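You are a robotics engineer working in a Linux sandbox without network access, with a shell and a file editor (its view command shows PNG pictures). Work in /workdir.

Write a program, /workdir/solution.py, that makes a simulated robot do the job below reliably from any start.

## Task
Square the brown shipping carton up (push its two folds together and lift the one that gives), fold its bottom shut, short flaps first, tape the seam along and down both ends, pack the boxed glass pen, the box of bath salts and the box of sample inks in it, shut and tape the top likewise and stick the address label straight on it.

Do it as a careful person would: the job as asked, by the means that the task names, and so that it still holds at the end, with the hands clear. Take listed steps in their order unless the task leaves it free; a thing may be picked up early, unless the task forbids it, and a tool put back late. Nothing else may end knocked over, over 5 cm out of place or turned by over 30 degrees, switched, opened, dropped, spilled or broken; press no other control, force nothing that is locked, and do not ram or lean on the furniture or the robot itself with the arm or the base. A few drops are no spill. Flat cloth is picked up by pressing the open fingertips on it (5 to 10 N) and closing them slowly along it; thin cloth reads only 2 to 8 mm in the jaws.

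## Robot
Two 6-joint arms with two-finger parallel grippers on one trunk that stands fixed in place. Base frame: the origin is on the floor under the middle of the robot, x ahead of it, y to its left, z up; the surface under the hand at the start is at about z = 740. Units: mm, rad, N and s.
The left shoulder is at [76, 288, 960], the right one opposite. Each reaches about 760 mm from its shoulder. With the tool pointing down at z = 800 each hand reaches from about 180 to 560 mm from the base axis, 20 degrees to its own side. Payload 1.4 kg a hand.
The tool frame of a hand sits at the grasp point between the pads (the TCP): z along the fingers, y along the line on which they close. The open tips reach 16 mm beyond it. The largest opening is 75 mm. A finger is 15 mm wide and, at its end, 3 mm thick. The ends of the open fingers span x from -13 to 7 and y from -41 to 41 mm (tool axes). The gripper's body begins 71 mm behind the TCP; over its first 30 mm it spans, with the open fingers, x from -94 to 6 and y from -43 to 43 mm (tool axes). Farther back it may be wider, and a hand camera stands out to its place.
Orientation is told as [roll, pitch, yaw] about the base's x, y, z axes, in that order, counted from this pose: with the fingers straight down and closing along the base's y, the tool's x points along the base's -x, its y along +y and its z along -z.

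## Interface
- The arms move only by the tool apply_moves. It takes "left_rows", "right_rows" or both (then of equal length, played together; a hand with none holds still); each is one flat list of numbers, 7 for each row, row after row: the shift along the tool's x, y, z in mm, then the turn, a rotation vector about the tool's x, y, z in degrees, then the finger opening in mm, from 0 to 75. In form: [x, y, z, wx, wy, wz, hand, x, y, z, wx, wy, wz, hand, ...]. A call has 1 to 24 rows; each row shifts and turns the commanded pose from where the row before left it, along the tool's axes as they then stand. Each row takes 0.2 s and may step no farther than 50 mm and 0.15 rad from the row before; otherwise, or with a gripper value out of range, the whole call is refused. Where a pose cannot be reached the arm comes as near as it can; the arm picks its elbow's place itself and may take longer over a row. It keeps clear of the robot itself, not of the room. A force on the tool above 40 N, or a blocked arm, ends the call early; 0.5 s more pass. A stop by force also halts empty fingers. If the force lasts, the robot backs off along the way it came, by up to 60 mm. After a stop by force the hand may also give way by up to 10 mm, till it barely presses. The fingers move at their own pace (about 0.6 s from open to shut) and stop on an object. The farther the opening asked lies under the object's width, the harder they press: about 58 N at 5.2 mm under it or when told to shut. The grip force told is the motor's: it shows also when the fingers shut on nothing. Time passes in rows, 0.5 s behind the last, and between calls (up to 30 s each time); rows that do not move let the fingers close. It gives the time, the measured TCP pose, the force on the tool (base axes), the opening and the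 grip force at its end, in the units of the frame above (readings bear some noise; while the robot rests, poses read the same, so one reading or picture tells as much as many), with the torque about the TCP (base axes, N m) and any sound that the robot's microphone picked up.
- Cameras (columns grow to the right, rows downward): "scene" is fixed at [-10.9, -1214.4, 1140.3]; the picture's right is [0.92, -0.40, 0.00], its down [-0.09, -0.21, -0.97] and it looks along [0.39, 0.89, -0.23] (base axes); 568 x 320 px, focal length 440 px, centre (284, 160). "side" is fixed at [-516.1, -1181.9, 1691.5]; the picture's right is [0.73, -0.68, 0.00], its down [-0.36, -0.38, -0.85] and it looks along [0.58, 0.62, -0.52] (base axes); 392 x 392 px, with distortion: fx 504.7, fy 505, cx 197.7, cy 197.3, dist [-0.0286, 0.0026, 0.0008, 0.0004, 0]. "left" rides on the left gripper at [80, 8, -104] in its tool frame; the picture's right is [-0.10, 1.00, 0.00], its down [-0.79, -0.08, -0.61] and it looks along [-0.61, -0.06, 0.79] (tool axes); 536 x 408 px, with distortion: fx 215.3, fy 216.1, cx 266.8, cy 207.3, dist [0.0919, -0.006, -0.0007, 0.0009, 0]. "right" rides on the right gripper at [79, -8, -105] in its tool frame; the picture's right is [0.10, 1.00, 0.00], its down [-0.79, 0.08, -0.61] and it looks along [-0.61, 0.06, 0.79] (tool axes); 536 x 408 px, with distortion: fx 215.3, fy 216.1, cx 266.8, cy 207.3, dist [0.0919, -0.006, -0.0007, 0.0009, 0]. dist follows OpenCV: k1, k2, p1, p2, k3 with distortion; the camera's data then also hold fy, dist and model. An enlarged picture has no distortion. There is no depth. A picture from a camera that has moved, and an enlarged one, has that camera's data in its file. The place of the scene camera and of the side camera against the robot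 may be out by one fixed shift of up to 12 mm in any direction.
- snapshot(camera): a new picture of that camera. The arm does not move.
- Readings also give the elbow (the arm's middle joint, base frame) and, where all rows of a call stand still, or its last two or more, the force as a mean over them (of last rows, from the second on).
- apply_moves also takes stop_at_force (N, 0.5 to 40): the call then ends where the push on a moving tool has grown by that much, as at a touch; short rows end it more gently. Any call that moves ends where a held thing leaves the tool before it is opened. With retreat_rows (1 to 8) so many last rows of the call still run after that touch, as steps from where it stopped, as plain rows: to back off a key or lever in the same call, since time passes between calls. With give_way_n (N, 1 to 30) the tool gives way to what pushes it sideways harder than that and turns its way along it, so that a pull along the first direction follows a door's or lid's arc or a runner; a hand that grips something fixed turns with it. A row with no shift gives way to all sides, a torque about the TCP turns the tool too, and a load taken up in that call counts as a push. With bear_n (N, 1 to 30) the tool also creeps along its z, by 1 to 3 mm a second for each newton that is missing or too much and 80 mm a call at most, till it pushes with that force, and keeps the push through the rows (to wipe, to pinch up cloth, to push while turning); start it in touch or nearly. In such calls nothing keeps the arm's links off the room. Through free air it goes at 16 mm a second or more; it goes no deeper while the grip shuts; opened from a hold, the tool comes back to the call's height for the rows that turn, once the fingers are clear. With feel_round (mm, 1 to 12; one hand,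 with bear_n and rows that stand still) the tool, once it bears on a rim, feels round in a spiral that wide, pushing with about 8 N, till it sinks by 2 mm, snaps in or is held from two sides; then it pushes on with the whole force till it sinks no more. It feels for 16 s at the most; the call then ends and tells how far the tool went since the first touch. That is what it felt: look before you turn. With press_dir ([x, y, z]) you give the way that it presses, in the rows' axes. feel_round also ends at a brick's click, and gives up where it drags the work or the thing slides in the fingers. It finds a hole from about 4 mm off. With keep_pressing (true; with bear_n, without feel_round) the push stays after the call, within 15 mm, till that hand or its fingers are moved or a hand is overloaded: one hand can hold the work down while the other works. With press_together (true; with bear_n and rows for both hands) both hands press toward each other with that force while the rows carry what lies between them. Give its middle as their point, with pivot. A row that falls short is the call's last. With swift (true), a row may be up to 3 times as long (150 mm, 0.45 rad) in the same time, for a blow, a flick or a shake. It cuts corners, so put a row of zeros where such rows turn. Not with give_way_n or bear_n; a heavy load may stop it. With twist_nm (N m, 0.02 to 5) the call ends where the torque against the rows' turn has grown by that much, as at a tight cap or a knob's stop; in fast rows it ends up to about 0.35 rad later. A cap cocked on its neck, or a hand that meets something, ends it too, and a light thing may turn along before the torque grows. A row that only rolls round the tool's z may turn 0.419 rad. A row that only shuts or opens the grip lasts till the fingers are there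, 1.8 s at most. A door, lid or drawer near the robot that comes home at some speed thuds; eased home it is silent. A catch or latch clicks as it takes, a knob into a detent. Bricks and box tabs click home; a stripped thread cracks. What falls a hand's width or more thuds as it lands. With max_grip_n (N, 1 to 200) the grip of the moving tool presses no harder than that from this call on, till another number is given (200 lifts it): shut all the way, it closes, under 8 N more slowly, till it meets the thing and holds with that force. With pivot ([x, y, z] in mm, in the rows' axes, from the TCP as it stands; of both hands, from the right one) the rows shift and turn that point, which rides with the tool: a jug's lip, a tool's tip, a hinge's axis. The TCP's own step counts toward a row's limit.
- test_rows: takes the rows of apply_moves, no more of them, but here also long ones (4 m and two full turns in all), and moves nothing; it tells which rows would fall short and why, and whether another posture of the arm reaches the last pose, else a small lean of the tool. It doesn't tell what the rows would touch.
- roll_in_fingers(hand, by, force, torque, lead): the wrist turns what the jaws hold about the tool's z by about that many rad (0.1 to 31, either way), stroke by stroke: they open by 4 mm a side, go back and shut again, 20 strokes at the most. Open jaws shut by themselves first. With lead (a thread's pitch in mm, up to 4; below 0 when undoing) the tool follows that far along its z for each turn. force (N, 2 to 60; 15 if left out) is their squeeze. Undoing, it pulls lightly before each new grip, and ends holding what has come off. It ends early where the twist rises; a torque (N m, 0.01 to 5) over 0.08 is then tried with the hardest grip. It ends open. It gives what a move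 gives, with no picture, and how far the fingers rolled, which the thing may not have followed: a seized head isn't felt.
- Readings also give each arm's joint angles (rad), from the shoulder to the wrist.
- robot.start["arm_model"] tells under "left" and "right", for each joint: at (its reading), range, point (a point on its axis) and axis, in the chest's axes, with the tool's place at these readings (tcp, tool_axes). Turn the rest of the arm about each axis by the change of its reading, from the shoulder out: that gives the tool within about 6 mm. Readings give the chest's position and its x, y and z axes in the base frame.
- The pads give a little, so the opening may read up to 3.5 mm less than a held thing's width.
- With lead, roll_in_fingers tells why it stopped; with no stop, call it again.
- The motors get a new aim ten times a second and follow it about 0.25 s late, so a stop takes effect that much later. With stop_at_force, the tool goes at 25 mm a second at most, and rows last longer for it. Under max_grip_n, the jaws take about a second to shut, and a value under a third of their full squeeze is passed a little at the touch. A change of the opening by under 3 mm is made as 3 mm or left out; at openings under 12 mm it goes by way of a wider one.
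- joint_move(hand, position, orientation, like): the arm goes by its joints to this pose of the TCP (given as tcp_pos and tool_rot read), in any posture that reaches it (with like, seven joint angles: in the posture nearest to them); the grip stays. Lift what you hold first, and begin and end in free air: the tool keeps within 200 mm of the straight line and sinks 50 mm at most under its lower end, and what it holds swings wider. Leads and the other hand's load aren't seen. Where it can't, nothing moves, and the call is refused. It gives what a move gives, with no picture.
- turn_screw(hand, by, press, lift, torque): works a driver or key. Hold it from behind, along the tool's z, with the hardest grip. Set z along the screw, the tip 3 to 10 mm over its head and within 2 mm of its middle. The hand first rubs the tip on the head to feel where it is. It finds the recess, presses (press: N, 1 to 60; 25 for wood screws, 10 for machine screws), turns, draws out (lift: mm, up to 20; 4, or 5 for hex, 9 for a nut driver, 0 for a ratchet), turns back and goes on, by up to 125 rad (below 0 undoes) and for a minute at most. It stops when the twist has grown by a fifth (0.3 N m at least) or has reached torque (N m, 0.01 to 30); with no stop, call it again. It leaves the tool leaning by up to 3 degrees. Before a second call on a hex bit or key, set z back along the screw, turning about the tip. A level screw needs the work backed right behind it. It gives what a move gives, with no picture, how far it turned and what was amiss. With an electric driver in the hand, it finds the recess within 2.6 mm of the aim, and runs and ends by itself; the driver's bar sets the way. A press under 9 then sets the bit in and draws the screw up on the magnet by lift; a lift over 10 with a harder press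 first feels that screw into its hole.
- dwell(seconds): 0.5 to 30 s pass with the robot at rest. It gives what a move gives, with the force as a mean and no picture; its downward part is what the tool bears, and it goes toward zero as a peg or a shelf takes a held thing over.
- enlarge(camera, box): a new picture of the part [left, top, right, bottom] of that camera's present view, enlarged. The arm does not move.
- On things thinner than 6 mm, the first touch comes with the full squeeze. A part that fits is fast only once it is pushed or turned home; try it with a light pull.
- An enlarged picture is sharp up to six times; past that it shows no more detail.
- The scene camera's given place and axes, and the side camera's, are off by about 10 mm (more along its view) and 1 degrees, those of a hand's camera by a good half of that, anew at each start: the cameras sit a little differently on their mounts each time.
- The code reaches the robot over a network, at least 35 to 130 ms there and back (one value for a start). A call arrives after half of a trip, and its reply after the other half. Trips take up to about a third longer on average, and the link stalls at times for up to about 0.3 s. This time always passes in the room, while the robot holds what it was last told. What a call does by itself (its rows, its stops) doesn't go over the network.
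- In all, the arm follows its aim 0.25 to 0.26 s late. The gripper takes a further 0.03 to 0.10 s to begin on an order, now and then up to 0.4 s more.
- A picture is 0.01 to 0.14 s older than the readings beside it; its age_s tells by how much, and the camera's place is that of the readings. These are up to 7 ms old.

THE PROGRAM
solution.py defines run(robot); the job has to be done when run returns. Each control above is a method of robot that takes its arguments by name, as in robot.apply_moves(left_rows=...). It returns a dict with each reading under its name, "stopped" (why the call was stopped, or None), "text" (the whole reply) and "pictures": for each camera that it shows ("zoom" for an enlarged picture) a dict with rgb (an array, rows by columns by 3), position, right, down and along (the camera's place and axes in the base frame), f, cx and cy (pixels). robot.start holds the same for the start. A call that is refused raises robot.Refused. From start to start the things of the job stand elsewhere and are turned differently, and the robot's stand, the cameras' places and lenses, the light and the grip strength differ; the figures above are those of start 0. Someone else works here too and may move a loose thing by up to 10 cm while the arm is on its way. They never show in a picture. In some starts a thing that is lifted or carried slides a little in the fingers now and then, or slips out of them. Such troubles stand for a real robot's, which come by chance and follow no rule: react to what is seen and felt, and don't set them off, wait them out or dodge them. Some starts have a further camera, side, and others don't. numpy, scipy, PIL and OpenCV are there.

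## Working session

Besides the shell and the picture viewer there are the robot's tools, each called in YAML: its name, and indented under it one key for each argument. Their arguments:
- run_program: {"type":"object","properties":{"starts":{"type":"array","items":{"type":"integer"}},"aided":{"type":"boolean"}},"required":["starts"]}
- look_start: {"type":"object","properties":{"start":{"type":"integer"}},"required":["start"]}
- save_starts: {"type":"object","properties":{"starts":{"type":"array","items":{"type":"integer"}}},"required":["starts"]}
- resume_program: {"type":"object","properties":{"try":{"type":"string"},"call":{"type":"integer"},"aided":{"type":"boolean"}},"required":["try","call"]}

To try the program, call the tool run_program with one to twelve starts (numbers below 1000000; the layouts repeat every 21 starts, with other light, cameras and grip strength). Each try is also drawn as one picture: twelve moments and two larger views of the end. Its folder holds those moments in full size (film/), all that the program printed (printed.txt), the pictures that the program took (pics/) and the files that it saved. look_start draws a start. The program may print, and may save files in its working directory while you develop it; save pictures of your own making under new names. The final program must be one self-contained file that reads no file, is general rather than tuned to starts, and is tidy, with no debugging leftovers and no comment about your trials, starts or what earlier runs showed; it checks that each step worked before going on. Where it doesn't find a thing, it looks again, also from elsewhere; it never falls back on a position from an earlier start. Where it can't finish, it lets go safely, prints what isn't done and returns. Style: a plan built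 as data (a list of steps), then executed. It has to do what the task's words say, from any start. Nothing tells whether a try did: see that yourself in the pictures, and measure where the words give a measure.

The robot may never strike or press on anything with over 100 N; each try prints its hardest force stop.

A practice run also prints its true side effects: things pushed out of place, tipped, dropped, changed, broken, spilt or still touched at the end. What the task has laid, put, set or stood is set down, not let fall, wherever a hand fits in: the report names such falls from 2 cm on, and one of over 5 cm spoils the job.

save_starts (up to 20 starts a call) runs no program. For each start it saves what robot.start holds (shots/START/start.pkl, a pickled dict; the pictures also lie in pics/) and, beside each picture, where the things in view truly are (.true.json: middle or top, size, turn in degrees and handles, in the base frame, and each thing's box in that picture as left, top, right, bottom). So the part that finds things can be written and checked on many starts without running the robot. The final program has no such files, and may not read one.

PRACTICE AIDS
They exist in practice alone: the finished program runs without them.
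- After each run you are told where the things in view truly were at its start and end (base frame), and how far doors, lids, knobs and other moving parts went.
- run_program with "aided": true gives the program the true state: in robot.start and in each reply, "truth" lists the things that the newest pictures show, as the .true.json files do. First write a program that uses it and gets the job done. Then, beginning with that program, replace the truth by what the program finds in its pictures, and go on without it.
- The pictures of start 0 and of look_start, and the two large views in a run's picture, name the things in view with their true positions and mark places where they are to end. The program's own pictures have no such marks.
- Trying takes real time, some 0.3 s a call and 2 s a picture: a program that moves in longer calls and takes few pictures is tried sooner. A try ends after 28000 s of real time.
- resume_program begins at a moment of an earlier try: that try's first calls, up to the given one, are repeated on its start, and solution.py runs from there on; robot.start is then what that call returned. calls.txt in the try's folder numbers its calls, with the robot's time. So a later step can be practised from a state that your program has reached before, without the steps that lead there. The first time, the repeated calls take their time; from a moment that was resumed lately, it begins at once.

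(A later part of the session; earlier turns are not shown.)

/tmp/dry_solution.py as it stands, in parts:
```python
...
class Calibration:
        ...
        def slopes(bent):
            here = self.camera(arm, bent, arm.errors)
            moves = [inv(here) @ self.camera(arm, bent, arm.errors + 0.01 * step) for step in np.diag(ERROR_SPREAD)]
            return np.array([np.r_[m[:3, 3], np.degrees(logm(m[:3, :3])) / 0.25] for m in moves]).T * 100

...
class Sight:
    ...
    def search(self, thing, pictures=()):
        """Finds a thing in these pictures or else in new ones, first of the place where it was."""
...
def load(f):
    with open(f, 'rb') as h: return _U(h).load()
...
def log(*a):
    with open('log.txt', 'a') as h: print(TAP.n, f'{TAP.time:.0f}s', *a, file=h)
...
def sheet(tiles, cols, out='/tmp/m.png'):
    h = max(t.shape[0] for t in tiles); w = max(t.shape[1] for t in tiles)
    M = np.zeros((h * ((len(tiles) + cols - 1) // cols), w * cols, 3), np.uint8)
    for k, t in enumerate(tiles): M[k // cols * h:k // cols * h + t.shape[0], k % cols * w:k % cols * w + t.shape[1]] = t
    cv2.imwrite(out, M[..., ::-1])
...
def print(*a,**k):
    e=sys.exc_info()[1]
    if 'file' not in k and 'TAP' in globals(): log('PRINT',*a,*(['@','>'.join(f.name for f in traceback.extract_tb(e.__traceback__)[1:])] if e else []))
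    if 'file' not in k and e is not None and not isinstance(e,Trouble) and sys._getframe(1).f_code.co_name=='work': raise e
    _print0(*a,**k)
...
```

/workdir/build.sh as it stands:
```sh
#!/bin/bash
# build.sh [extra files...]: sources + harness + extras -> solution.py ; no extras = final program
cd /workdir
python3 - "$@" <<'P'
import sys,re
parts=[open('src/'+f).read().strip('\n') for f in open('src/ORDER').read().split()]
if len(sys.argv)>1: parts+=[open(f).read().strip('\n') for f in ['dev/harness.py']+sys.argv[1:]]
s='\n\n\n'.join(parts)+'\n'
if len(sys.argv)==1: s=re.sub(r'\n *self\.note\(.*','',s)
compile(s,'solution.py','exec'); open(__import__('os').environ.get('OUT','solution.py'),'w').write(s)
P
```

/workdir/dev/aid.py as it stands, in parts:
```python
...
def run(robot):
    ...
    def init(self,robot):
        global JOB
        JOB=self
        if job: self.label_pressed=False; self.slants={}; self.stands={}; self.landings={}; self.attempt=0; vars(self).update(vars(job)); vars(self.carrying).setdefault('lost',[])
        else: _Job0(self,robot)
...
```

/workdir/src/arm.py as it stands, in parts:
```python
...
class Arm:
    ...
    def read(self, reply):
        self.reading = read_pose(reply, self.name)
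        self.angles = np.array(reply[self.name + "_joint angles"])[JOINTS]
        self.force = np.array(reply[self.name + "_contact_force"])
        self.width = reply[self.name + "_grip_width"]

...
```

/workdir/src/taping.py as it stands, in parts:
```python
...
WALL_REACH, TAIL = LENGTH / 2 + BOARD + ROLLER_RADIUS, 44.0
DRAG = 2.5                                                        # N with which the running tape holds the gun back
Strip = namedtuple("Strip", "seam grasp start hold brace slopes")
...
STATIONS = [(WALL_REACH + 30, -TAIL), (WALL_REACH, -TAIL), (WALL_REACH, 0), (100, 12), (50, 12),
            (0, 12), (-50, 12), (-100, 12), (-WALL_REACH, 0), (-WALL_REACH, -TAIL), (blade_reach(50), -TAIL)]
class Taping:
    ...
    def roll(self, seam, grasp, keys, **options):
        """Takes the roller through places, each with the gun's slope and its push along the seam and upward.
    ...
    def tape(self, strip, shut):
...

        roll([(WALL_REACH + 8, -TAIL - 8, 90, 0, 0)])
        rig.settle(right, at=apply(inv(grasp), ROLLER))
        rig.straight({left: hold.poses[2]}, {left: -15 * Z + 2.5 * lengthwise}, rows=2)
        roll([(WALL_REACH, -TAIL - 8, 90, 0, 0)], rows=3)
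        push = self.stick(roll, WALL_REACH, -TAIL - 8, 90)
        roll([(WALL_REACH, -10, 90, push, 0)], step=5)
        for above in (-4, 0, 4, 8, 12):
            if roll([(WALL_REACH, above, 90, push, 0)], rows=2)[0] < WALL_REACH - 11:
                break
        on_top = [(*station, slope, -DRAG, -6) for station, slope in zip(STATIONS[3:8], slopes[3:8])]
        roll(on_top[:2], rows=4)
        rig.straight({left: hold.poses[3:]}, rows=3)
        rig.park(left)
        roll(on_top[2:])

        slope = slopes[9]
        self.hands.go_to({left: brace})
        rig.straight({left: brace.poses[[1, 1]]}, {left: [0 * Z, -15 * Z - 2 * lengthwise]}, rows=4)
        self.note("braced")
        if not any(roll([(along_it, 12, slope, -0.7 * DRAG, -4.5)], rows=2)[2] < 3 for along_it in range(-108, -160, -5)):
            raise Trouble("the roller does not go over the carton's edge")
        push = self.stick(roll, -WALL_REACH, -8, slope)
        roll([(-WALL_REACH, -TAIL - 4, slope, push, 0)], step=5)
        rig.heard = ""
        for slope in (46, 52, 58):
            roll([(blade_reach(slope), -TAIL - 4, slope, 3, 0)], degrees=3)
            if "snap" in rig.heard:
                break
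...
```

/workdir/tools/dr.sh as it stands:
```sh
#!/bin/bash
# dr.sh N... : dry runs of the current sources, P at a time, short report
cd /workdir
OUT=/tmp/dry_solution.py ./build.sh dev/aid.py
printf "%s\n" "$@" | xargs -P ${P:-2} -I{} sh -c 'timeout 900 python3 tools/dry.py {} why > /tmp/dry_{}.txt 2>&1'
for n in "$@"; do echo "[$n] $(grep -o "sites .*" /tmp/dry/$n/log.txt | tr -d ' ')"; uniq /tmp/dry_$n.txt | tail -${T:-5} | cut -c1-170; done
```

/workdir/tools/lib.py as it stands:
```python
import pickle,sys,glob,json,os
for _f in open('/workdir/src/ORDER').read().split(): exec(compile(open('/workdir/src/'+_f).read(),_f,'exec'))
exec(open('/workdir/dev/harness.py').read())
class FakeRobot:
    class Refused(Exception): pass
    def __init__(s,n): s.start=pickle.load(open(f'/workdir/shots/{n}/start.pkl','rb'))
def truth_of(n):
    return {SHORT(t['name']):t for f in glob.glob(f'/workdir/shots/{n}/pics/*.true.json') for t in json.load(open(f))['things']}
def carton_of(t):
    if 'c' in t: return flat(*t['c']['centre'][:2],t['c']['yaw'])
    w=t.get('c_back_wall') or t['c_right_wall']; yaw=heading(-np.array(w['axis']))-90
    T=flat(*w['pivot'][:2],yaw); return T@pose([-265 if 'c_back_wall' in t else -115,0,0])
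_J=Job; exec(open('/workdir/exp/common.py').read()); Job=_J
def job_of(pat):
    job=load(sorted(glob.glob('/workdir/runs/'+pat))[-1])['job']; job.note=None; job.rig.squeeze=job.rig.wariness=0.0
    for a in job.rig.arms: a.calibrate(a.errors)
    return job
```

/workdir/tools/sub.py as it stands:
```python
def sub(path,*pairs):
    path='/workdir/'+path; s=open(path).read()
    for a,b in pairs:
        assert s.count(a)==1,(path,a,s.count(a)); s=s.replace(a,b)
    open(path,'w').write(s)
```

```bash
cd /workdir && cat tools/looks.py; python3 - <<'EOF'
exec(open('/workdir/tools/lib.py').read())
for r in ('084_start13','084_start16','082_start2','082_start8'):
    for f in sorted(glob.glob(f'/workdir/runs/{r}/cases/*taped*')):
        d=load(f); print(r,f[-14:],d['looks'],d['found'])
EOF
```

```text
# looks.py RUN n1 n2 ... : sheet of saved looks -> /tmp/m.png
import sys
exec(open('/workdir/tools/lib.py').read())
d=glob.glob('/workdir/runs/'+sys.argv[1])[0]; ns=[int(a) for a in sys.argv[2:]]
sheet([load(f'{d}/looks/{n:04d}.pkl').rgb.astype(np.uint8) for n in ns],min(len(ns),int(os.environ.get('C',2))))
084_start13 0389_taped.pkl [387, 389] True
084_start13 0789_taped.pkl [787, 789] True
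084_start16 0385_taped.pkl [380, 381, 382, 385] True
084_start16 0877_taped.pkl [875, 877] True
082_start2 0434_taped.pkl [432, 434] True
082_start2 0968_taped.pkl [966, 968] True
082_start8 0418_taped.pkl [413, 415, 418] True
082_start8 0898_taped.pkl [896, 898] True
```

```bash
cd /workdir && python3 - <<'EOF'
exec(open('/workdir/tools/lib.py').read())
ims=[]
for r,n in (('084_start13',387),('084_start13',389),('084_start13',787),('084_start13',789),('084_start16',875),('084_start16',877)):
    ims.append(load(f'/workdir/runs/{r}/looks/{n:04d}.pkl').rgb.astype(np.uint8)[20:330,60:480])
sheet(ims,2)
EOF
```

```text
(no output)
```

View /tmp/m.png

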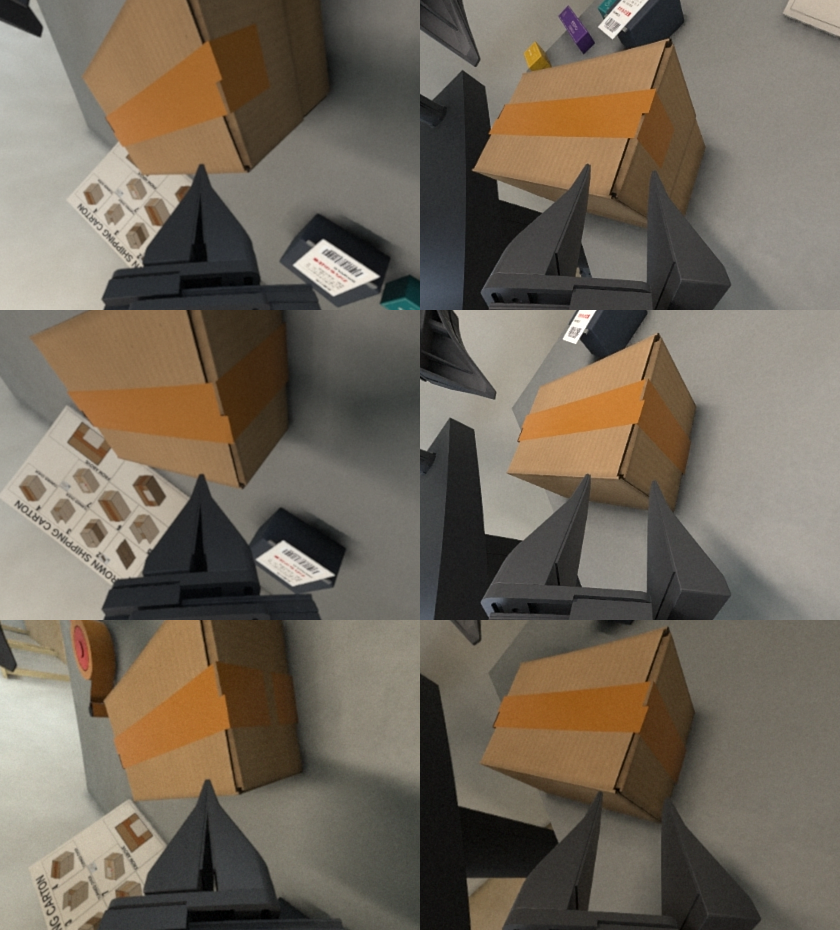

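```bash
cd /workdir && python3 - <<'EOF'
exec(open('/workdir/tools/sub.py').read())
sub('src/taping.py',
('DRAG = 2.5    ','DRAG = 0.9    '),
('''            if roll([(WALL_REACH, above, 90, push, 0)], rows=2)[0] < WALL_REACH - 11:
                break
        on_top = [(*station, slope, -DRAG, -6) for station, slope in zip(STATIONS[3:8], slopes[3:8])]''',
'''            reached = roll([(WALL_REACH, above, 90, push, 0)], rows=2)[0]
            if reached < WALL_REACH - 11:
                break
        on_top = [(min(along_it, reached), above, slope, -DRAG, -6) for (along_it, above), slope in zip(STATIONS[3:8], slopes[3:8])]'''),
('-0.7 * DRAG, -4.5','-2 * DRAG, -4.5'))
sub('dev/aid.py',("vars(self.carrying).setdefault('lost',[])","vars(self.carrying).setdefault('lost',[]); [vars(a).setdefault('thickness',20.) for a in self.rig.arms]"))
EOF
./build.sh dev/aid.py && tools/dr.sh 3 9
```

```text
[3] sites{1:[450,-165,3],-1:[430,-170,3],0:[410.0,-200.0,-5.0]}{1:40,-1:40}{1:[450.0,-165.0,3.0],-1:[430.0,-170.0,3.0]}[450-1653]
Done.
3 dry: robot s 1074 cpu s 75
[9] sites{1:[480,-165,3],-1:[475,-170,3],0:[470.0,-200.0,-5.0]}{1:40,-1:40}{1:[480.0,-195.0,3.0],-1:[475.0,-170.0,3.0]}[480-1953]
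Done.
9 dry: robot s 1150 cpu s 102
```

run_program:
  starts: [35,36,17,18,19,21]
  aided: true

```text
start 35: the program ran to its end; ended at 1079 s after 658 calls; force stops 0; side effects: po gun is still touched; picture: runs/085_start35/film.png
truly, at the start (base frame, mm): brown shipping carton middle [372.0, -91.0, 742.0], turned -76.0 degrees; boxed glass pen middle [349.0, 91.0, 756.0], turned -11.0 degrees; brown shipping carton inside top [324.0, -103.0, 818.0], turned -76.0 degrees; box of bath salts middle [282.0, 339.0, 760.0], turned -42.0 degrees; box of sample inks middle [408.0, 230.0, 762.0], turned -75.0 degrees; address label middle [527.0, 111.0, 815.0], turned -100.0 degrees; brown shipping carton left wall middle [362.0, -52.0, 748.0], turned to 2.0 degrees (shut 90.0, open 0.0); brown shipping carton left bottom flap middle [275.0, -74.0, 748.0], turned to 0.0 degrees (shut 90.0, open 0.0); brown shipping carton front bottom flap middle [281.0, -113.0, 742.0], turned to 0.0 degrees (shut 90.0, open 0.0); brown shipping carton left top flap middle [450.0, -31.0, 748.0], turned to 0.0 degrees (shut 90.0, open 0.0); brown shipping carton front top flap middle [463.0, -69.0, 742.0], turned to 0.0 degrees (shut 90.0, open 0.0); brown shipping carton back wall middle [407.0, -237.0, 751.0], turned to 178.0 degrees (shut 90.0, open 0.0); brown shipping carton back bottom flap middle [316.0, -259.0, 751.0], turned to 0.0 degrees (shut 90.0, open 0.0); label feeder middle [552.0, 106.0, 777.0], turned -100.0 degrees; brown shipping carton back top flap middle [498.0, -215.0, 751.0], turned to 0.0 degrees (shut 90.0, open 0.0); brown shipping carton right wall middle [417.0, -276.0, 744.0], turned to 2.0 degrees (shut 90.0, open 0.0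)
truly, at the end (base frame, mm): brown shipping carton middle [382.0, -221.0, 871.0], turned -44.0 degrees; boxed glass pen middle [480.0, 428.0, 756.0], turned 91.0 degrees; brown shipping carton inside top [435.0, -166.0, 921.0], turned -44.0 degrees; box of bath salts middle [282.0, 339.0, 760.0], turned -42.0 degrees; box of sample inks middle [408.0, 230.0, 762.0], turned -75.0 degrees; address label middle [527.0, 111.0, 815.0], turned -100.0 degrees; red tape gun middle [589.0, -305.0, 1041.0], turned -6.0 degrees; brown shipping carton left bottom flap middle [379.0, -112.0, 923.0], turned to 90.0 degrees (shut 90.0, open 0.0); brown shipping carton front bottom flap middle [408.0, -194.0, 927.0], turned to 90.3 degrees (shut 90.0, open 0.0); brown shipping carton back bottom flap middle [463.0, -139.0, 927.0], turned to 90.2 degrees (shut 90.0, open 0.0); brown shipping carton left wall middle [351.0, -85.0, 871.0], turned to 89.2 degrees (shut 90.0, open 0.0); brown shipping carton right bottom flap middle [493.0, -221.0, 923.0], turned to 90.8 degrees (shut 90.0, open 0.0); brown shipping carton back wall middle [490.0, -112.0, 871.0], turned to 90.8 degrees (shut 90.0, open 0.0); brown shipping carton right wall middle [520.0, -247.0, 871.0], turned to 89.2 degrees (shut 90.0, open 0.0); brown shipping carton left top flap middle [351.0, -85.0, 782.0], turned to -0.0 degrees (shut 90.0, open 0.0); brown shipping carton front top flap middle [382.0, -221.0, 778.0], turned to 1.5 degrees (shut 90.0, open 0.0)
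truly, parts that move: brown shipping carton left wall turns from 90 (shut) to 0 (open) degrees: 2 at the start, 2 to 135 on the way, 89.2 at the end; brown shipping carton left bottom flap turns from 90 (shut) to 0 (open) degrees: 0 at the start, 0 to 142.3 on the way, 90 at the end; brown shipping carton front bottom flap turns from 90 (shut) to 0 (open) degrees: 0 at the start, 0 to 90.3 on the way, 90.3 at the end; brown shipping carton left top flap turns from 90 (shut) to 0 (open) degrees: 0 at the start, 0 to 0 on the way, -0 at the end; brown shipping carton front top flap turns from 90 (shut) to 0 (open) degrees: 0 at the start, -3.5 to 1.6 on the way, 1.5 at the end; brown shipping carton back wall turns from 90 (shut) to 0 (open) degrees: 178 at the start, 45 to 178 on the way, 90.8 at the end; brown shipping carton back bottom flap turns from 90 (shut) to 0 (open) degrees: 0 at the start, 0 to 90.3 on the way, 90.2 at the end; brown shipping carton back top flap turns from 90 (shut) to 0 (open) degrees: 0 at the start, 0 to 10.7 on the way, 2 at the end
tape the bottom: the tape does not stick
tape the bottom: the tape does not stick
tape the bottom: the tape does not stick
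stopped after step 11

start 36: the program ran to its end; ended at 1932 s after 1187 calls; force stops 0; side effects: none; picture: runs/085_start36/film.png
truly, at the start (base frame, mm): boxed glass pen middle [266.0, 76.0, 756.0], turned 81.0 degrees; brown shipping carton inside top [258.0, -253.0, 818.0], turned -77.0 degrees; box of bath salts middle [388.0, 132.0, 760.0], turned -91.0 degrees; box of sample inks middle [385.0, -26.0, 762.0], turned -3.0 degrees; address label middle [492.0, 17.0, 815.0], turned -91.0 degrees; brown shipping carton left wall middle [297.0, -203.0, 748.0], turned to 2.0 degrees (shut 90.0, open 0.0); brown shipping carton left top flap middle [385.0, -182.0, 748.0], turned to 0.0 degrees (shut 90.0, open 0.0); brown shipping carton front top flap middle [398.0, -220.0, 742.0], turned to 0.0 degrees (shut 90.0, open 0.0); brown shipping carton left bottom flap middle [210.0, -224.0, 748.0], turned to 0.0 degrees (shut 90.0, open 0.0); brown shipping carton front bottom flap middle [215.0, -264.0, 742.0], turned to 0.0 degrees (shut 90.0, open 0.0); brown shipping carton back wall middle [342.0, -388.0, 751.0], turned to 178.0 degrees (shut 90.0, open 0.0); brown shipping carton back top flap middle [433.0, -366.0, 751.0], turned to 0.0 degrees (shut 90.0, open 0.0); brown shipping carton back bottom flap middle [250.0, -409.0, 751.0], turned to 0.0 degrees (shut 90.0, open 0.0); label feeder middle [518.0, 17.0, 777.0], turned -91.0 degrees; leaflet middle [731.0, -313.0, 873.0], turned -93.0 degrees
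truly, at the end (base frame, mm): brown shipping carton middle [481.0, -127.0, 797.0], turned -46.0 degrees; boxed glass pen middle [459.0, -143.0, 764.0], turned 136.0 degrees; brown shipping carton inside top [426.0, -180.0, 748.0], turned -46.0 degrees; box of bath salts middle [412.0, -189.0, 767.0], turned -44.0 degrees; box of sample inks middle [413.0, -198.0, 810.0], turned -136.0 degrees; address label middle [405.0, -187.0, 855.0], turned -137.0 degrees; brown shipping carton back top flap middle [398.0, -208.0, 853.0], turned to 90.3 degrees (shut 90.0, open 0.0); brown shipping carton back wall middle [371.0, -234.0, 797.0], turned to 90.1 degrees (shut 90.0, open 0.0); brown shipping carton right top flap middle [481.0, -237.0, 849.0], turned to 90.0 degrees (shut 90.0, open 0.0); brown shipping carton left top flap middle [371.0, -124.0, 849.0], turned to 90.0 degrees (shut 90.0, open 0.0); brown shipping carton front top flap middle [453.0, -153.0, 853.0], turned to 90.2 degrees (shut 90.0, open 0.0); brown shipping carton right wall middle [507.0, -264.0, 797.0], turned to 89.9 degrees (shut 90.0, open 0.0); brown shipping carton back bottom flap middle [398.0, -208.0, 742.0], turned to 90.0 degrees (shut 90.0, open 0.0); brown shipping carton left wall middle [344.0, -97.0, 797.0], turned to 89.9 degrees (shut 90.0, open 0.0); brown shipping carton left bottom flap middle [371.0, -124.0, 745.0], turned to 89.7 degrees (shut 90.0, open 0.0); brown shipping carton front bottom flap middle [453.0, -153.0, 742.0], turned to 90.0 degrees (shut 90.0, open 0.0)
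truly, parts that move: brown shipping carton left wall turns from 90 (shut) to 0 (open) degrees: 2 at the start, 2 to 135 on the way, 89.9 at the end; brown shipping carton left top flap turns from 90 (shut) to 0 (open) degrees: 0 at the start, 0 to 146.7 on the way, 90 at the end; brown shipping carton front top flap turns from 90 (shut) to 0 (open) degrees: 0 at the start, 0 to 90.3 on the way, 90.2 at the end; brown shipping carton left bottom flap turns from 90 (shut) to 0 (open) degrees: 0 at the start, 0 to 144.9 on the way, 89.7 at the end; brown shipping carton front bottom flap turns from 90 (shut) to 0 (open) degrees: 0 at the start, 0 to 90.3 on the way, 90 at the end; brown shipping carton back wall turns from 90 (shut) to 0 (open) degrees: 178 at the start, 45 to 178 on the way, 90.1 at the end; brown shipping carton back top flap turns from 90 (shut) to 0 (open) degrees: 0 at the start, 0 to 90.3 on the way, 90.3 at the end; brown shipping carton back bottom flap turns from 90 (shut) to 0 (open) degrees: 0 at the start, 0 to 90.3 on the way, 90 at the end
Done.

start 17: the program ran to its end; ended at 1708 s after 996 calls; force stops 0; side effects: none; picture: runs/085_start17/film.png
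truly, at the start (base frame, mm): brown shipping carton middle [412.0, -225.0, 742.0], turned -85.0 degrees; boxed glass pen middle [305.0, 75.0, 756.0], turned -91.0 degrees; brown shipping carton inside top [362.0, -229.0, 818.0], turned -85.0 degrees; box of bath salts middle [408.0, 25.0, 760.0], turned -70.0 degrees; box of sample inks middle [555.0, 118.0, 762.0], turned -104.0 degrees; address label middle [586.0, -68.0, 815.0], turned -67.0 degrees; brown shipping carton back bottom flap middle [331.0, -383.0, 751.0], turned to 0.0 degrees (shut 90.0, open 0.0); brown shipping carton front bottom flap middle [318.0, -233.0, 742.0], turned to 0.0 degrees (shut 90.0, open 0.0); brown shipping carton left bottom flap middle [319.0, -193.0, 748.0], turned to 0.0 degrees (shut 90.0, open 0.0); brown shipping carton back wall middle [425.0, -374.0, 751.0], turned to 178.0 degrees (shut 90.0, open 0.0); brown shipping carton right bottom flap middle [339.0, -422.0, 744.0], turned to -0.0 degrees (shut 90.0, open 0.0); brown shipping carton left wall middle [408.0, -185.0, 748.0], turned to 2.0 degrees (shut 90.0, open 0.0); brown shipping carton right wall middle [428.0, -415.0, 744.0], turned to 2.0 degrees (shut 90.0, open 0.0); brown shipping carton back top flap middle [518.0, -366.0, 751.0], turned to 0.0 degrees (shut 90.0, open 0.0); brown shipping carton front top flap middle [505.0, -217.0, 742.0], turned to 0.0 degrees (shut 90.0, open 0.0); brown shipping carton left top flap middle [498.0, -177.0, 748.0], turned to 0.0 degrees (shut 90.0, open 0.0)
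truly, at the end (base frame, mm): brown shipping carton middle [488.0, -120.0, 797.0], turned -49.0 degrees; boxed glass pen middle [463.0, -140.0, 764.0], turned 130.0 degrees; brown shipping carton inside top [430.0, -171.0, 748.0], turned -49.0 degrees; box of bath salts middle [418.0, -187.0, 767.0], turned 131.0 degrees; address label middle [586.0, -68.0, 815.0], turned -67.0 degrees; brown shipping carton right top flap middle [482.0, -231.0, 849.0], turned to 90.1 degrees (shut 90.0, open 0.0); brown shipping carton right wall middle [507.0, -259.0, 797.0], turned to 89.6 degrees (shut 90.0, open 0.0); brown shipping carton left top flap middle [379.0, -112.0, 849.0], turned to 90.0 degrees (shut 90.0, open 0.0); brown shipping carton back top flap middle [401.0, -197.0, 853.0], turned to 90.3 degrees (shut 90.0, open 0.0); brown shipping carton back wall middle [373.0, -222.0, 797.0], turned to 90.4 degrees (shut 90.0, open 0.0); brown shipping carton left wall middle [354.0, -83.0, 797.0], turned to 89.6 degrees (shut 90.0, open 0.0); brown shipping carton front top flap middle [459.0, -145.0, 853.0], turned to 90.3 degrees (shut 90.0, open 0.0); brown shipping carton back bottom flap middle [401.0, -197.0, 742.0], turned to 90.0 degrees (shut 90.0, open 0.0); brown shipping carton left bottom flap middle [379.0, -112.0, 745.0], turned to 89.7 degrees (shut 90.0, open 0.0); brown shipping carton front bottom flap middle [459.0, -145.0, 742.0], turned to 90.0 degrees (shut 90.0, open 0.0); red tape gun middle [361.0, -642.0, 769.0], turned 24.0 degrees
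truly, parts that move: brown shipping carton back bottom flap turns from 90 (shut) to 0 (open) degrees: 0 at the start, 0 to 90.3 on the way, 90 at the end; brown shipping carton front bottom flap turns from 90 (shut) to 0 (open) degrees: 0 at the start, 0 to 90.3 on the way, 90 at the end; brown shipping carton left bottom flap turns from 90 (shut) to 0 (open) degrees: 0 at the start, 0 to 147.8 on the way, 89.7 at the end; brown shipping carton back wall turns from 90 (shut) to 0 (open) degrees: 178 at the start, 45 to 178 on the way, 90.4 at the end; brown shipping carton right bottom flap turns from 90 (shut) to 0 (open) degrees: -0 at the start, -0 to 146.6 on the way, 89.7 at the end; brown shipping carton left wall turns from 90 (shut) to 0 (open) degrees: 2 at the start, 2 to 135 on the way, 89.6 at the end; brown shipping carton right wall turns from 90 (shut) to 0 (open) degrees: 2 at the start, 2 to 135 on the way, 89.6 at the end; brown shipping carton back top flap turns from 90 (shut) to 0 (open) degrees: 0 at the start, -0.3 to 90.3 on the way, 90.3 at the end
stand the carton bottom up: the hands cannot turn the carton over
tape the bottom: the roller does not go over the carton's edge
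pack the pen: the pen no longer lies as the grasp needs it
stick the label on: there is no room to work in
stick the label on: there is no room to work in
stick the label on: there is no room to work in
stick the label on: there is no room to work in
stick the label on: there is no room to work in
stopped after step 20

start 18: the program ran to its end; ended at 848 s after 538 calls; force stops 0; side effects: none; picture: runs/085_start18/film.png
truly, at the start (base frame, mm): brown shipping carton middle [475.0, -175.0, 742.0], turned -90.0 degrees; boxed glass pen middle [382.0, 198.0, 756.0], turned 86.0 degrees; brown shipping carton inside top [425.0, -175.0, 818.0], turned -90.0 degrees; box of bath salts middle [492.0, 219.0, 760.0], turned -48.0 degrees; box of sample inks middle [358.0, -7.0, 762.0], turned -144.0 degrees; address label middle [600.0, 70.0, 815.0], turned -90.0 degrees; brown shipping carton front bottom flap middle [381.0, -175.0, 742.0], turned to 0.0 degrees (shut 90.0, open 0.0); brown shipping carton left bottom flap middle [385.0, -135.0, 748.0], turned to 0.0 degrees (shut 90.0, open 0.0); brown shipping carton back bottom flap middle [381.0, -325.0, 751.0], turned to 0.0 degrees (shut 90.0, open 0.0); brown shipping carton left wall middle [475.0, -135.0, 748.0], turned to 2.0 degrees (shut 90.0, open 0.0); brown shipping carton right bottom flap middle [385.0, -365.0, 744.0], turned to -0.0 degrees (shut 90.0, open 0.0); brown shipping carton back wall middle [475.0, -325.0, 751.0], turned to 178.0 degrees (shut 90.0, open 0.0); brown shipping carton right wall middle [475.0, -365.0, 744.0], turned to 2.0 degrees (shut 90.0, open 0.0); brown shipping carton left top flap middle [565.0, -135.0, 748.0], turned to 0.0 degrees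 (shut 90.0, open 0.0); brown shipping carton front top flap middle [569.0, -175.0, 742.0], turned to 0.0 degrees (shut 90.0, open 0.0); brown shipping carton back top flap middle [569.0, -325.0, 751.0], turned to 0.0 degrees (shut 90.0, open 0.0)
truly, at the end (base frame, mm): brown shipping carton middle [397.0, -222.0, 871.0], turned -50.0 degrees; boxed glass pen middle [329.0, 324.0, 756.0], turned 90.0 degrees; brown shipping carton inside top [455.0, -172.0, 921.0], turned -50.0 degrees; box of bath salts middle [492.0, 219.0, 760.0], turned -48.0 degrees; box of sample inks middle [541.0, 346.0, 762.0], turned -90.0 degrees; address label middle [600.0, 70.0, 815.0], turned -90.0 degrees; red tape gun middle [434.0, -633.0, 769.0], turned 48.0 degrees; brown shipping carton left wall middle [379.0, -82.0, 871.0], turned to 91.1 degrees (shut 90.0, open 0.0); brown shipping carton left bottom flap middle [404.0, -110.0, 923.0], turned to 90.0 degrees (shut 90.0, open 0.0); brown shipping carton left top flap middle [379.0, -82.0, 782.0], turned to -0.0 degrees (shut 90.0, open 0.0)
truly, parts that move: brown shipping carton front bottom flap turns from 90 (shut) to 0 (open) degrees: 0 at the start, 0 to 90.3 on the way, 90.3 at the end; brown shipping carton left bottom flap turns from 90 (shut) to 0 (open) degrees: 0 at the start, 0 to 144.1 on the way, 90 at the end; brown shipping carton back bottom flap turns from 90 (shut) to 0 (open) degrees: 0 at the start, 0 to 89.8 on the way, 89.7 at the end; brown shipping carton left wall turns from 90 (shut) to 0 (open) degrees: 2 at the start, 2 to 135 on the way, 91.1 at the end; brown shipping carton right bottom flap turns from 90 (shut) to 0 (open) degrees: -0 at the start, -0 to 149.2 on the way, 90.4 at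 the end; brown shipping carton back wall turns from 90 (shut) to 0 (open) degrees: 178 at the start, 45 to 178 on the way, 88.9 at the end; brown shipping carton right wall turns from 90 (shut) to 0 (open) degrees: 2 at the start, 2 to 135 on the way, 91.1 at the end; brown shipping carton left top flap turns from 90 (shut) to 0 (open) degrees: 0 at the start, 0 to 0 on the way, -0 at the end
tape the bottom: the roller does not go over the carton's edge
tape the bottom: the tape gun no longer lies as the grasp needs it
tape the bottom: the right arm finds no free way
tape the bottom: the right arm finds no free way
tape the bottom: the right arm finds no free way
stopped after step 12

start 19: the program ran to its end; ended at 1449 s after 863 calls; force stops 0; side effects: none; picture: runs/085_start19/film.png
truly, at the start (base frame, mm): brown shipping carton middle [402.0, -219.0, 742.0], turned -105.0 degrees; boxed glass pen middle [249.0, 150.0, 756.0], turned -78.0 degrees; brown shipping carton inside top [354.0, -206.0, 818.0], turned -105.0 degrees; box of bath salts middle [404.0, 171.0, 760.0], turned 9.0 degrees; box of sample inks middle [353.0, -24.0, 762.0], turned -8.0 degrees; address label middle [500.0, 20.0, 815.0], turned -90.0 degrees; brown shipping carton front bottom flap middle [311.0, -194.0, 742.0], turned to 0.0 degrees (shut 90.0, open 0.0); brown shipping carton back bottom flap middle [271.0, -339.0, 751.0], turned to 0.0 degrees (shut 90.0, open 0.0); brown shipping carton left bottom flap middle [326.0, -157.0, 748.0], turned to 0.0 degrees (shut 90.0, open 0.0); brown shipping carton back wall middle [362.0, -364.0, 751.0], turned to 178.0 degrees (shut 90.0, open 0.0); brown shipping carton left wall middle [412.0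, -180.0, 748.0], turned to 2.0 degrees (shut 90.0, open 0.0); brown shipping carton right bottom flap middle [264.0, -378.0, 744.0], turned to -0.0 degrees (shut 90.0, open 0.0); brown shipping carton right wall middle [351.0, -403.0, 744.0], turned to 2.0 degrees (shut 90.0, open 0.0); brown shipping carton front top flap middle [492.0, -244.0, 742.0], turned to 0.0 degrees (shut 90.0, open 0.0); brown shipping carton back top flap middle [452.0, -389.0, 751.0], turned to 0.0 degrees (shut 90.0, open 0.0); brown shipping carton left top flap middle [499.0, -204.0, 748.0], turned to 0.0 degrees (shut 90.0, open 0.0)
truly, at the end (base frame, mm): brown shipping carton middle [509.0, -177.0, 797.0], turned -89.0 degrees; boxed glass pen middle [478.0, -181.0, 764.0], turned 91.0 degrees; brown shipping carton inside top [432.0, -178.0, 748.0], turned -89.0 degrees; box of bath salts middle [415.0, -185.0, 767.0], turned -89.0 degrees; box of sample inks middle [276.0, 104.0, 762.0], turned -60.0 degrees; address label middle [500.0, 20.0, 815.0], turned -90.0 degrees; brown shipping carton left top flap middle [429.0, -65.0, 887.0], turned to 0.5 degrees (shut 90.0, open 0.0); brown shipping carton back top flap middle [356.0, -186.0, 891.0], turned to 0.8 degrees (shut 90.0, open 0.0); brown shipping carton left wall middle [429.0, -64.0, 797.0], turned to 87.8 degrees (shut 90.0, open 0.0); brown shipping carton back wall middle [355.0, -186.0, 797.0], turned to 92.2 degrees (shut 90.0, open 0.0); brown shipping carton left bottom flap middle [432.0, -102.0, 746.0], turned to 89.9 degrees (shut 90.0, open 0.0); label feeder middle [526.0, 20.0, 777.0], turned -90.0 degrees; brown shipping carton back bottom flap middle [393.0, -185.0, 742.0], turned to 90.2 degrees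 (shut 90.0, open 0.0); brown shipping carton front top flap middle [509.0, -177.0, 891.0], turned to -0.5 degrees (shut 90.0, open 0.0); brown shipping carton front bottom flap middle [471.0, -178.0, 742.0], turned to 90.2 degrees (shut 90.0, open 0.0); brown shipping carton right top flap middle [435.0, -298.0, 887.0], turned to 0.2 degrees (shut 90.0, open 0.0)
truly, parts that move: brown shipping carton front bottom flap turns from 90 (shut) to 0 (open) degrees: 0 at the start, -5.1 to 90.3 on the way, 90.2 at the end; brown shipping carton back bottom flap turns from 90 (shut) to 0 (open) degrees: 0 at the start, -5.1 to 90.3 on the way, 90.2 at the end; brown shipping carton left bottom flap turns from 90 (shut) to 0 (open) degrees: 0 at the start, 0 to 149.5 on the way, 89.9 at the end; brown shipping carton back wall turns from 90 (shut) to 0 (open) degrees: 178 at the start, 45 to 178 on the way, 92.2 at the end; brown shipping carton left wall turns from 90 (shut) to 0 (open) degrees: 2 at the start, 2 to 135 on the way, 87.8 at the end; brown shipping carton right bottom flap turns from 90 (shut) to 0 (open) degrees: -0 at the start, -0 to 139.2 on the way, 89.9 at the end; brown shipping carton right wall turns from 90 (shut) to 0 (open) degrees: 2 at the start, 2 to 135 on the way, 87.8 at the end; brown shipping carton front top flap turns from 90 (shut) to 0 (open) degrees: 0 at the start, -0.5 to 0.9 on the way, -0.5 at the end
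lay the tape gun ready: a hand has lost what it held
tape the bottom: the tape does not stick
pack the inks: the right arm finds no free way
pack the inks: the right arm finds no free way
pack the inks: the right arm finds no free way
pack the inks: the right arm finds no free way
pack the inks: the right arm finds no free way
stopped after step 16

start 21: the program ran to its end; ended at 1544 s after 963 calls; force stops 0; side effects: none; picture: runs/085_start21/film.png
truly, at the start (base frame, mm): brown shipping carton middle [401.0, -168.0, 742.0], turned -86.0 degrees; boxed glass pen middle [242.0, 63.0, 756.0], turned -83.0 degrees; brown shipping carton inside top [352.0, -172.0, 818.0], turned -86.0 degrees; box of bath salts middle [381.0, 147.0, 760.0], turned -46.0 degrees; box of sample inks middle [416.0, 22.0, 762.0], turned 27.0 degrees; address label middle [534.0, 62.0, 815.0], turned -78.0 degrees; brown shipping carton front bottom flap middle [308.0, -175.0, 742.0], turned to 0.0 degrees (shut 90.0, open 0.0); brown shipping carton left bottom flap middle [308.0, -135.0, 748.0], turned to 0.0 degrees (shut 90.0, open 0.0); brown shipping carton back bottom flap middle [319.0, -325.0, 751.0], turned to 0.0 degrees (shut 90.0, open 0.0); brown shipping carton left wall middle [398.0, -128.0, 748.0], turned to 2.0 degrees (shut 90.0, open 0.0); brown shipping carton back wall middle [413.0, -317.0, 751.0], turned to 178.0 degrees (shut 90.0, open 0.0); brown shipping carton right bottom flap middle [326.0, -364.0, 744.0], turned to -0.0 degrees (shut 90.0, open 0.0); brown shipping carton right wall middle [416.0, -357.0, 744.0], turned to 2.0 degrees (shut 90.0, open 0.0); brown shipping carton front top flap middle [495.0, -161.0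, 742.0], turned to 0.0 degrees (shut 90.0, open 0.0); brown shipping carton left top flap middle [488.0, -121.0, 748.0], turned to 0.0 degrees (shut 90.0, open 0.0); brown shipping carton back top flap middle [506.0, -310.0, 751.0], turned to 0.0 degrees (shut 90.0, open 0.0)
truly, at the end (base frame, mm): brown shipping carton middle [471.0, -114.0, 797.0], turned -49.0 degrees; boxed glass pen middle [448.0, -132.0, 764.0], turned 130.0 degrees; brown shipping carton inside top [413.0, -164.0, 748.0], turned -49.0 degrees; box of bath salts middle [408.0, -176.0, 767.0], turned 131.0 degrees; box of sample inks middle [401.0, -177.0, 810.0], turned 40.0 degrees; address label middle [394.0, -169.0, 855.0], turned -139.0 degrees; brown shipping carton back top flap middle [383.0, -189.0, 853.0], turned to 90.3 degrees (shut 90.0, open 0.0); brown shipping carton back wall middle [355.0, -214.0, 797.0], turned to 89.4 degrees (shut 90.0, open 0.0); brown shipping carton right top flap middle [465.0, -223.0, 849.0], turned to 90.0 degrees (shut 90.0, open 0.0); brown shipping carton right wall middle [490.0, -252.0, 797.0], turned to 90.6 degrees (shut 90.0, open 0.0); brown shipping carton left top flap middle [361.0, -105.0, 849.0], turned to 89.9 degrees (shut 90.0, open 0.0); brown shipping carton front top flap middle [442.0, -139.0, 853.0], turned to 90.2 degrees (shut 90.0, open 0.0); brown shipping carton back bottom flap middle [383.0, -189.0, 742.0], turned to 90.0 degrees (shut 90.0, open 0.0); red tape gun middle [396.0, -630.0, 769.0], turned 5.0 degrees; brown shipping carton right bottom flap middle [465.0, -223.0, 745.0], turned to 89.7 degrees (shut 90.0, open 0.0); brown shipping carton left wall middle [336.0, -76.0, 797.0], turned to 90.6 degrees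 (shut 90.0, open 0.0)
truly, parts that move: brown shipping carton front bottom flap turns from 90 (shut) to 0 (open) degrees: 0 at the start, -0.8 to 90.3 on the way, 90 at the end; brown shipping carton left bottom flap turns from 90 (shut) to 0 (open) degrees: 0 at the start, 0 to 143.7 on the way, 89.7 at the end; brown shipping carton back bottom flap turns from 90 (shut) to 0 (open) degrees: 0 at the start, -0.8 to 90 on the way, 90 at the end; brown shipping carton left wall turns from 90 (shut) to 0 (open) degrees: 2 at the start, 2 to 135 on the way, 90.6 at the end; brown shipping carton back wall turns from 90 (shut) to 0 (open) degrees: 178 at the start, 45 to 178 on the way, 89.4 at the end; brown shipping carton right bottom flap turns from 90 (shut) to 0 (open) degrees: -0 at the start, -0 to 149.4 on the way, 89.7 at the end; brown shipping carton right wall turns from 90 (shut) to 0 (open) degrees: 2 at the start, 2 to 135 on the way, 90.6 at the end; brown shipping carton front top flap turns from 90 (shut) to 0 (open) degrees: 0 at the start, -0.4 to 90.3 on the way, 90.2 at the end
stand the carton bottom up: the hands cannot turn the carton over
Done.
```

```bash
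cd /workdir
cat > tools/tapes.py <<'EOF'
import glob,re,sys
for f in sorted(glob.glob('/workdir/runs/'+sys.argv[1]+'/log.txt')):
    row=[]; name=f.split('/')[-2]
    for l in open(f):
        m=re.search(r'roller \[(.*?)\] \[(.*?)\]',l)
        if m:
            k=[float(x) for x in m[1].split(',')]; g=[float(x) for x in m[2].split(',')]
            if k[0]==138.5:
                if row: print(name,' '.join(row))
                row=['S']
            if k[0]==130.5 and k[1]>=-10: row.append(f"{g[0]:.0f}")
            if k[0] in(50,-100): row.append(f"| {k[0]:.0f}@{k[2]:.0f}:{g[0]-k[0]:.0f},{g[1]:.0f}")
            if -170<k[0]<-107 and k[1]==12: row.append(f"({k[0]:.0f}:{g[0]:.0f},{g[2]:.0f})")
        elif row and 'snap' in l: row.append('SNAP')
        elif row and 'PRINT tape' in l: row.append('!'+l.split(':')[1].split('@')[0])
        elif row and ' taped ' in l: row.append(l.split()[-1])
    if row: print(name,' '.join(row))
EOF
python3 tools/tapes.py '085_*'; awk '/STEP 12/,/STEP 13/' runs/085_start35/log.txt | tr -s ' ' | cut -c1-190 | head -48
```

```text
085_start17 S 120 108 | 50@70:-10,-4 | -100@40:-10,2 (-108:-111,10) (-113:-111,10) (-118:-112,11) (-123:-112,11) (-128:-113,12) (-133:-114,11) (-138:-115,12) (-143:-116,12) (-148:-117,12) (-153:-118,12) (-158:-119,12) ! the roller does not go over the carton's edge  SNAP False
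085_start17 S 138 83 | 50@70:-8,-2 | -100@40:-20,3 (-108:-136,-10) SNAP True
085_start17 S 127 115 | 50@70:-4,-1 | -100@40:-6,5 (-108:-131,4) (-113:-137,-8) SNAP True
085_start18 S 126 125 80 | 50@70:-7,1 | -100@40:-10,6 (-108:-114,11) (-113:-115,11) (-118:-115,11) (-123:-115,11) (-128:-115,10) (-133:-115,10) (-138:-115,11) (-143:-115,11) (-148:-116,11) (-153:-117,12) (-158:-117,12) ! the roller does not go over the carton's edge  SNAP False ! the tape gun no longer lies as the grasp needs it  ! the right arm finds no free way  ! the right arm finds no free way  ! the right arm finds no free way 
085_start19 S 126 121 84 | 50@70:-7,-1 | -100@40:-8,6 (-108:-129,2) SNAP ! the tape does not stick  False
085_start19 S 129 117 | 50@70:-6,0 | -100@40:-7,6 (-108:-127,9) (-113:-138,-4) SNAP True
085_start21 S 119 119 | 50@60:-6,3 | -100@30:-10,5 (-108:-121,12) (-113:-125,12) (-118:-133,11) (-123:-147,-6) SNAP True
085_start21 S 122 122 119 | 50@70:-5,2 | -100@40:-9,5 (-108:-131,5) (-113:-139,-6) SNAP True
085_start35 S 124 112 | 50@70:-7,-2 | -100@40:-10,5 (-108:-131,-1) SNAP ! the tape does not stick  False
085_start35 S 129 114 | 50@70:-8,-0 | -100@40:-9,6 (-108:-132,-3) SNAP ! the tape does not stick  False
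085_start35 S 127 116 | 50@70:-10,0 | -100@40:-9,6 (-108:-132,0) SNAP ! the tape does not stick  False !  
085_start36 S 124 117 | 50@70:-6,-0 | -100@40:-9,5 (-108:-132,-1) SNAP True
085_start36 S 127 125 80 | 50@70:-5,0 | -100@40:-8,4 (-108:-132,1) SNAP True
297 557s STEP 12 tape the bottom
303 570s relook 1 tape gun [ 300.2 -677.2] -131 err [-3. 3.3 1.2] -0.0 tilt 0 
310 577s grasp0 tape gun [-0.1 -0.2 -1.1] [-0. -1.3 -0.2] w 21.8 true-old [-5.5 -1.7 -0.1] 0
312 579s grasp tape gun [ 0. 0.3 -1.4] [ 0.1 -1.1 -0.2] w 21.8 true-old [-4.7 -0.8 -0.7] 1
314 584s grasp tape gun [ 0.8 -0.3 0.9] [-0.1 -1.9 -0.1] w 21.8 true-old [-1.2 1.8 -1.5] 94
320 592s . arrived l[-0.2 0.7 -1. ] r[1.1 0.6 5.8] | [428.0, -174.3, 44.3] up-1.00 c89.1 [53,91,53,88] [1,0,0,0]
323 598s . roller [138.5, -52.0, 90.0, 0.0, 0.0] [144.5, 4.8, -40.6] l[-0.7 0.9 -6.7] r[ 1.8 0.7 12.7] | [428.0, -174.4, 44.3] up-1.00 c89.1 [90,91,90,90] [1,0,0,0]
328 602s . roller [130.5, -52.0, 90.0, 0.0, 0.0] [136.3, 4.5, -43.3] l[ 2.9 -3.5 -6.3] r[ 2.6 -0.1 9.7] | [428.0, -174.4, 44.3] up-1.00 c89.1 [90,91,90,90] [1,0,0,0]
329 604s >> ['heard: rip, rip']
329 604s . roller [130.5, -44.0, 90.0, -5.0, 0.0] [125.7, 3.3, -38.6] l[ 2.9 -3.5 -6.3] r[-0.6 3.7 5.2] | [428.1, -174.1, 44.4] up-1.00 c89.1 [90,91,90,90] [1,0,0,0]
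330 606s >> ['heard: rip']
330 606s . roller [130.5, -10.0, 90.0, -5.0, 0.0] [124.5, 2.2, -6.1] l[ 2.9 -3.5 -6.3] r[-2.1 4. 3.7] | [428.1, -173.9, 44.5] up-1.00 c89.1 [90,91,90,90] [1,0,0,0]
331 607s >> ['heard: rip']
331 607s . roller [130.5, -4.0, 90.0, -5.0, 0.0] [112.1, 5.8, 10.7] l[ 3.9 -3. -6.7] r[-6.3 10.5 13.7] | [428.1, -173.9, 44.5] up-1.00 c89.1 [90,91,90,90] [1,0,0,0]
332 610s >> ['heard: rip, rip']
332 610s . roller [50.0, 12.0, 70.0, -0.9, -6.0] [43.1, -1.8, 9.9] l[ 3.9 -3. -6.7] r[-2.9 1.4 -1.6] | [428.1, -173.9, 44.5] up-1.00 c89.1 [90,91,90,90] [1,0,0,0]
336 621s >> ['heard: rip, rip, rip, rip']
336 621s . roller [-100.0, 12.0, 40.0, -0.9, -6.0] [-109.8, 5.0, 10.8] l[-0.7 0.2 -0.8] r[-2.2 4.7 3.2] | [428.1, -173.9, 44.5] up-1.00 c89.1 [90,91,90,90] [1,0,0,0]
341 627s . arrived l[-0.1 0.1 -2.1] r[-2.7 5. 2.4] | [428.1, -173.9, 44.5] up-1.00 c89.1 [90,91,90,90] [1,0,0,0]
342 630s . braced l[-5.7 4. -6.5] r[-2.7 4.9 1.7] | [428.1, -173.9, 44.5] up-1.00 c89.1 [90,91,90,90] [1,0,0,0]
343 631s . roller [-108.0, 12.0, 40.0, -1.8, -4.5] [-131.1, 8.2, -1.3] l[-5.8 3.8 -6.6] r[-6. 11.5 -4.5] | [428.1, -173.9, 44.5] up-1.00 c89.1 [90,91,90,90] [1,0,0,0]
344 633s . roller [-130.5, -16.0, 40.0, 5.0, 0.0] [-96.5, -15.6, 11.4] l[-5.8 3.8 -6.6] r[ 11.8 -19.9 14.6] | [428.5, -173.9, 44.7] up-1.00 c89.1 [90,91,90,90] [1,0,0,0]
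345 635s >> ['heard: snap']
345 635s . roller [-130.5, -16.0, 40.0, 6.5, 0.0] [-85.8, -26.5, 11.0] l[-5.8 3.8 -6.6] r[ 15.1 -28.6 9.9] | [428.5, -173.9, 44.7] up-1.00 c89.1 [90,91,90,90] [1,0,0,0]
346 637s . roller [-130.5, -16.0, 40.0, 8.0, 0.0] [-76.2, -35.6, 11.5] l[-5.8 3.8 -6.6] r[ 18. -35.9 5.4] | [428.5, -173.9, 44.7] up-1.00 c89.1 [90,91,90,90] [1,0,0,0]
346 637s PRINT tape the bottom: the tape does not stick @ tape>tape>stick
354 650s grasp tape gun [-0.1 -0.2 0.2] [-0.1 0.2 -0. ] w 21.8 true-old [-6.6 -2.1 -0.7] 1
360 657s relook 1 tape gun [ 298.9 -673.6] -130 err [-1.7 2.6 0.8] 0.0 tilt 0 
365 666s seen [431.5, -172.3, 44.3] up-1.00 c89.9 [90,90,90,90] [2,4,2,1] cpu0
365 666s true [428.4, -173.9, 44.7] up-1.00 c89.1 [90,91,90,90] [1,0,0,0] 
373 674s taped False
385 687s seen [430.8, -172.6, 45.3] up-1.00 c89.7 [110,90,60,90] [3,4,6,2] cpu3
385 687s true [428.5, -173.9, 44.7] up-1.00 c89.1 [90,91,90,90] [1,0,0,0] BAD
392 701s relook 1 tape gun [ 299.5 -673.2] -130 err [-2.4 2.8 0.9] 0.1 tilt 0 
398 707s grasp0 tape gun [-0.8 0.2 -1.1] [-0. -1. -0.1] w 21.8 true-old [-4.7 -0.7 0.2] 0
400 709s grasp tape gun [-0. 0.1 -0.6] [-0.1 -0.4 -0.1] w 21.8 true-old [-6.3 -0.3 -0.9] 1
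402 714s grasp tape gun [ 0. 0.2 -1.3] [-0.1 -0.8 -0.1] w 21.8 true-old [-3.3 -1.1 0.8] 91
408 723s . arrived l[1.5 2.1 1.1] r[0.3 0.3 6.9] | [428.5, -173.9, 44.7] up-1.00 c89.1 [90,91,90,90] [1,0,0,0]
411 728s . roller [138.5, -52.0, 90.0, 0.0, 0.0] [144.6, 7.4, -39.8] l[-0.3 3.4 -7. ] r[ 2.4 2.1 13.6] | [429.5, -176.2, 44.8] up-1.00 c89.2 [90,91,90,90] [1,0,0,0]
415 732s . roller [130.5, -52.0, 90.0, 0.0, 0.0] [133.8, 4.0, -44.4] l[ 5.8 -0.9 -6.9] r[1.2 1. 8.5] | [429.5, -176.2, 44.8] up-1.00 c89.2 [90,91,90,90] [1,0,0,0]
416 734s >> ['heard: rip, rip']
416 734s . roller [130.5, -44.0, 90.0, -5.0, 0.0] [130.4, 2.9, -40.0] l[ 6.9 -0.5 -6.6] r[0.8 1.7 4.2] | [429.3, -175.4, 45.0] up-1.00 c89.2 [90,91,90,90] [1,0,0,0]
417 736s >> ['heard: rip']
417 736s . roller [130.5, -10.0, 90.0, -5.0, 0.0] [128.6, 1.7, -7.4] l[ 7.1 -0.7 -6.4] r[0.2 1.9 2.5] | [429.3, -174.7, 45.2] up-1.00 c89.2 [90,91,90,90] [1,0,0,0]
418 737s >> ['heard: rip']
418 737s . roller [130.5, -4.0, 90.0, -5.0, 0.0] [114.1, 4.4, 10.0] l[ 7.1 -0.7 -6.4] r[-6.2 8.9 13.2] | [428.8, -173.7, 45.3] up-1.00 c89.2 [90,91,90,90] [1,0,0,0]
419 740s >> ['heard: rip, rip']
419 740s . roller [50.0, 12.0, 70.0, -0.9, -6.0] [41.6, -0.2, 10.5] l[ 7.1 -0.7 -6.4] r[-2.6 2.9 -0.8] | [428.8, -173.7, 45.3] up-1.00 c89.2 [90,91,90,90] [1,0,0,0]
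```

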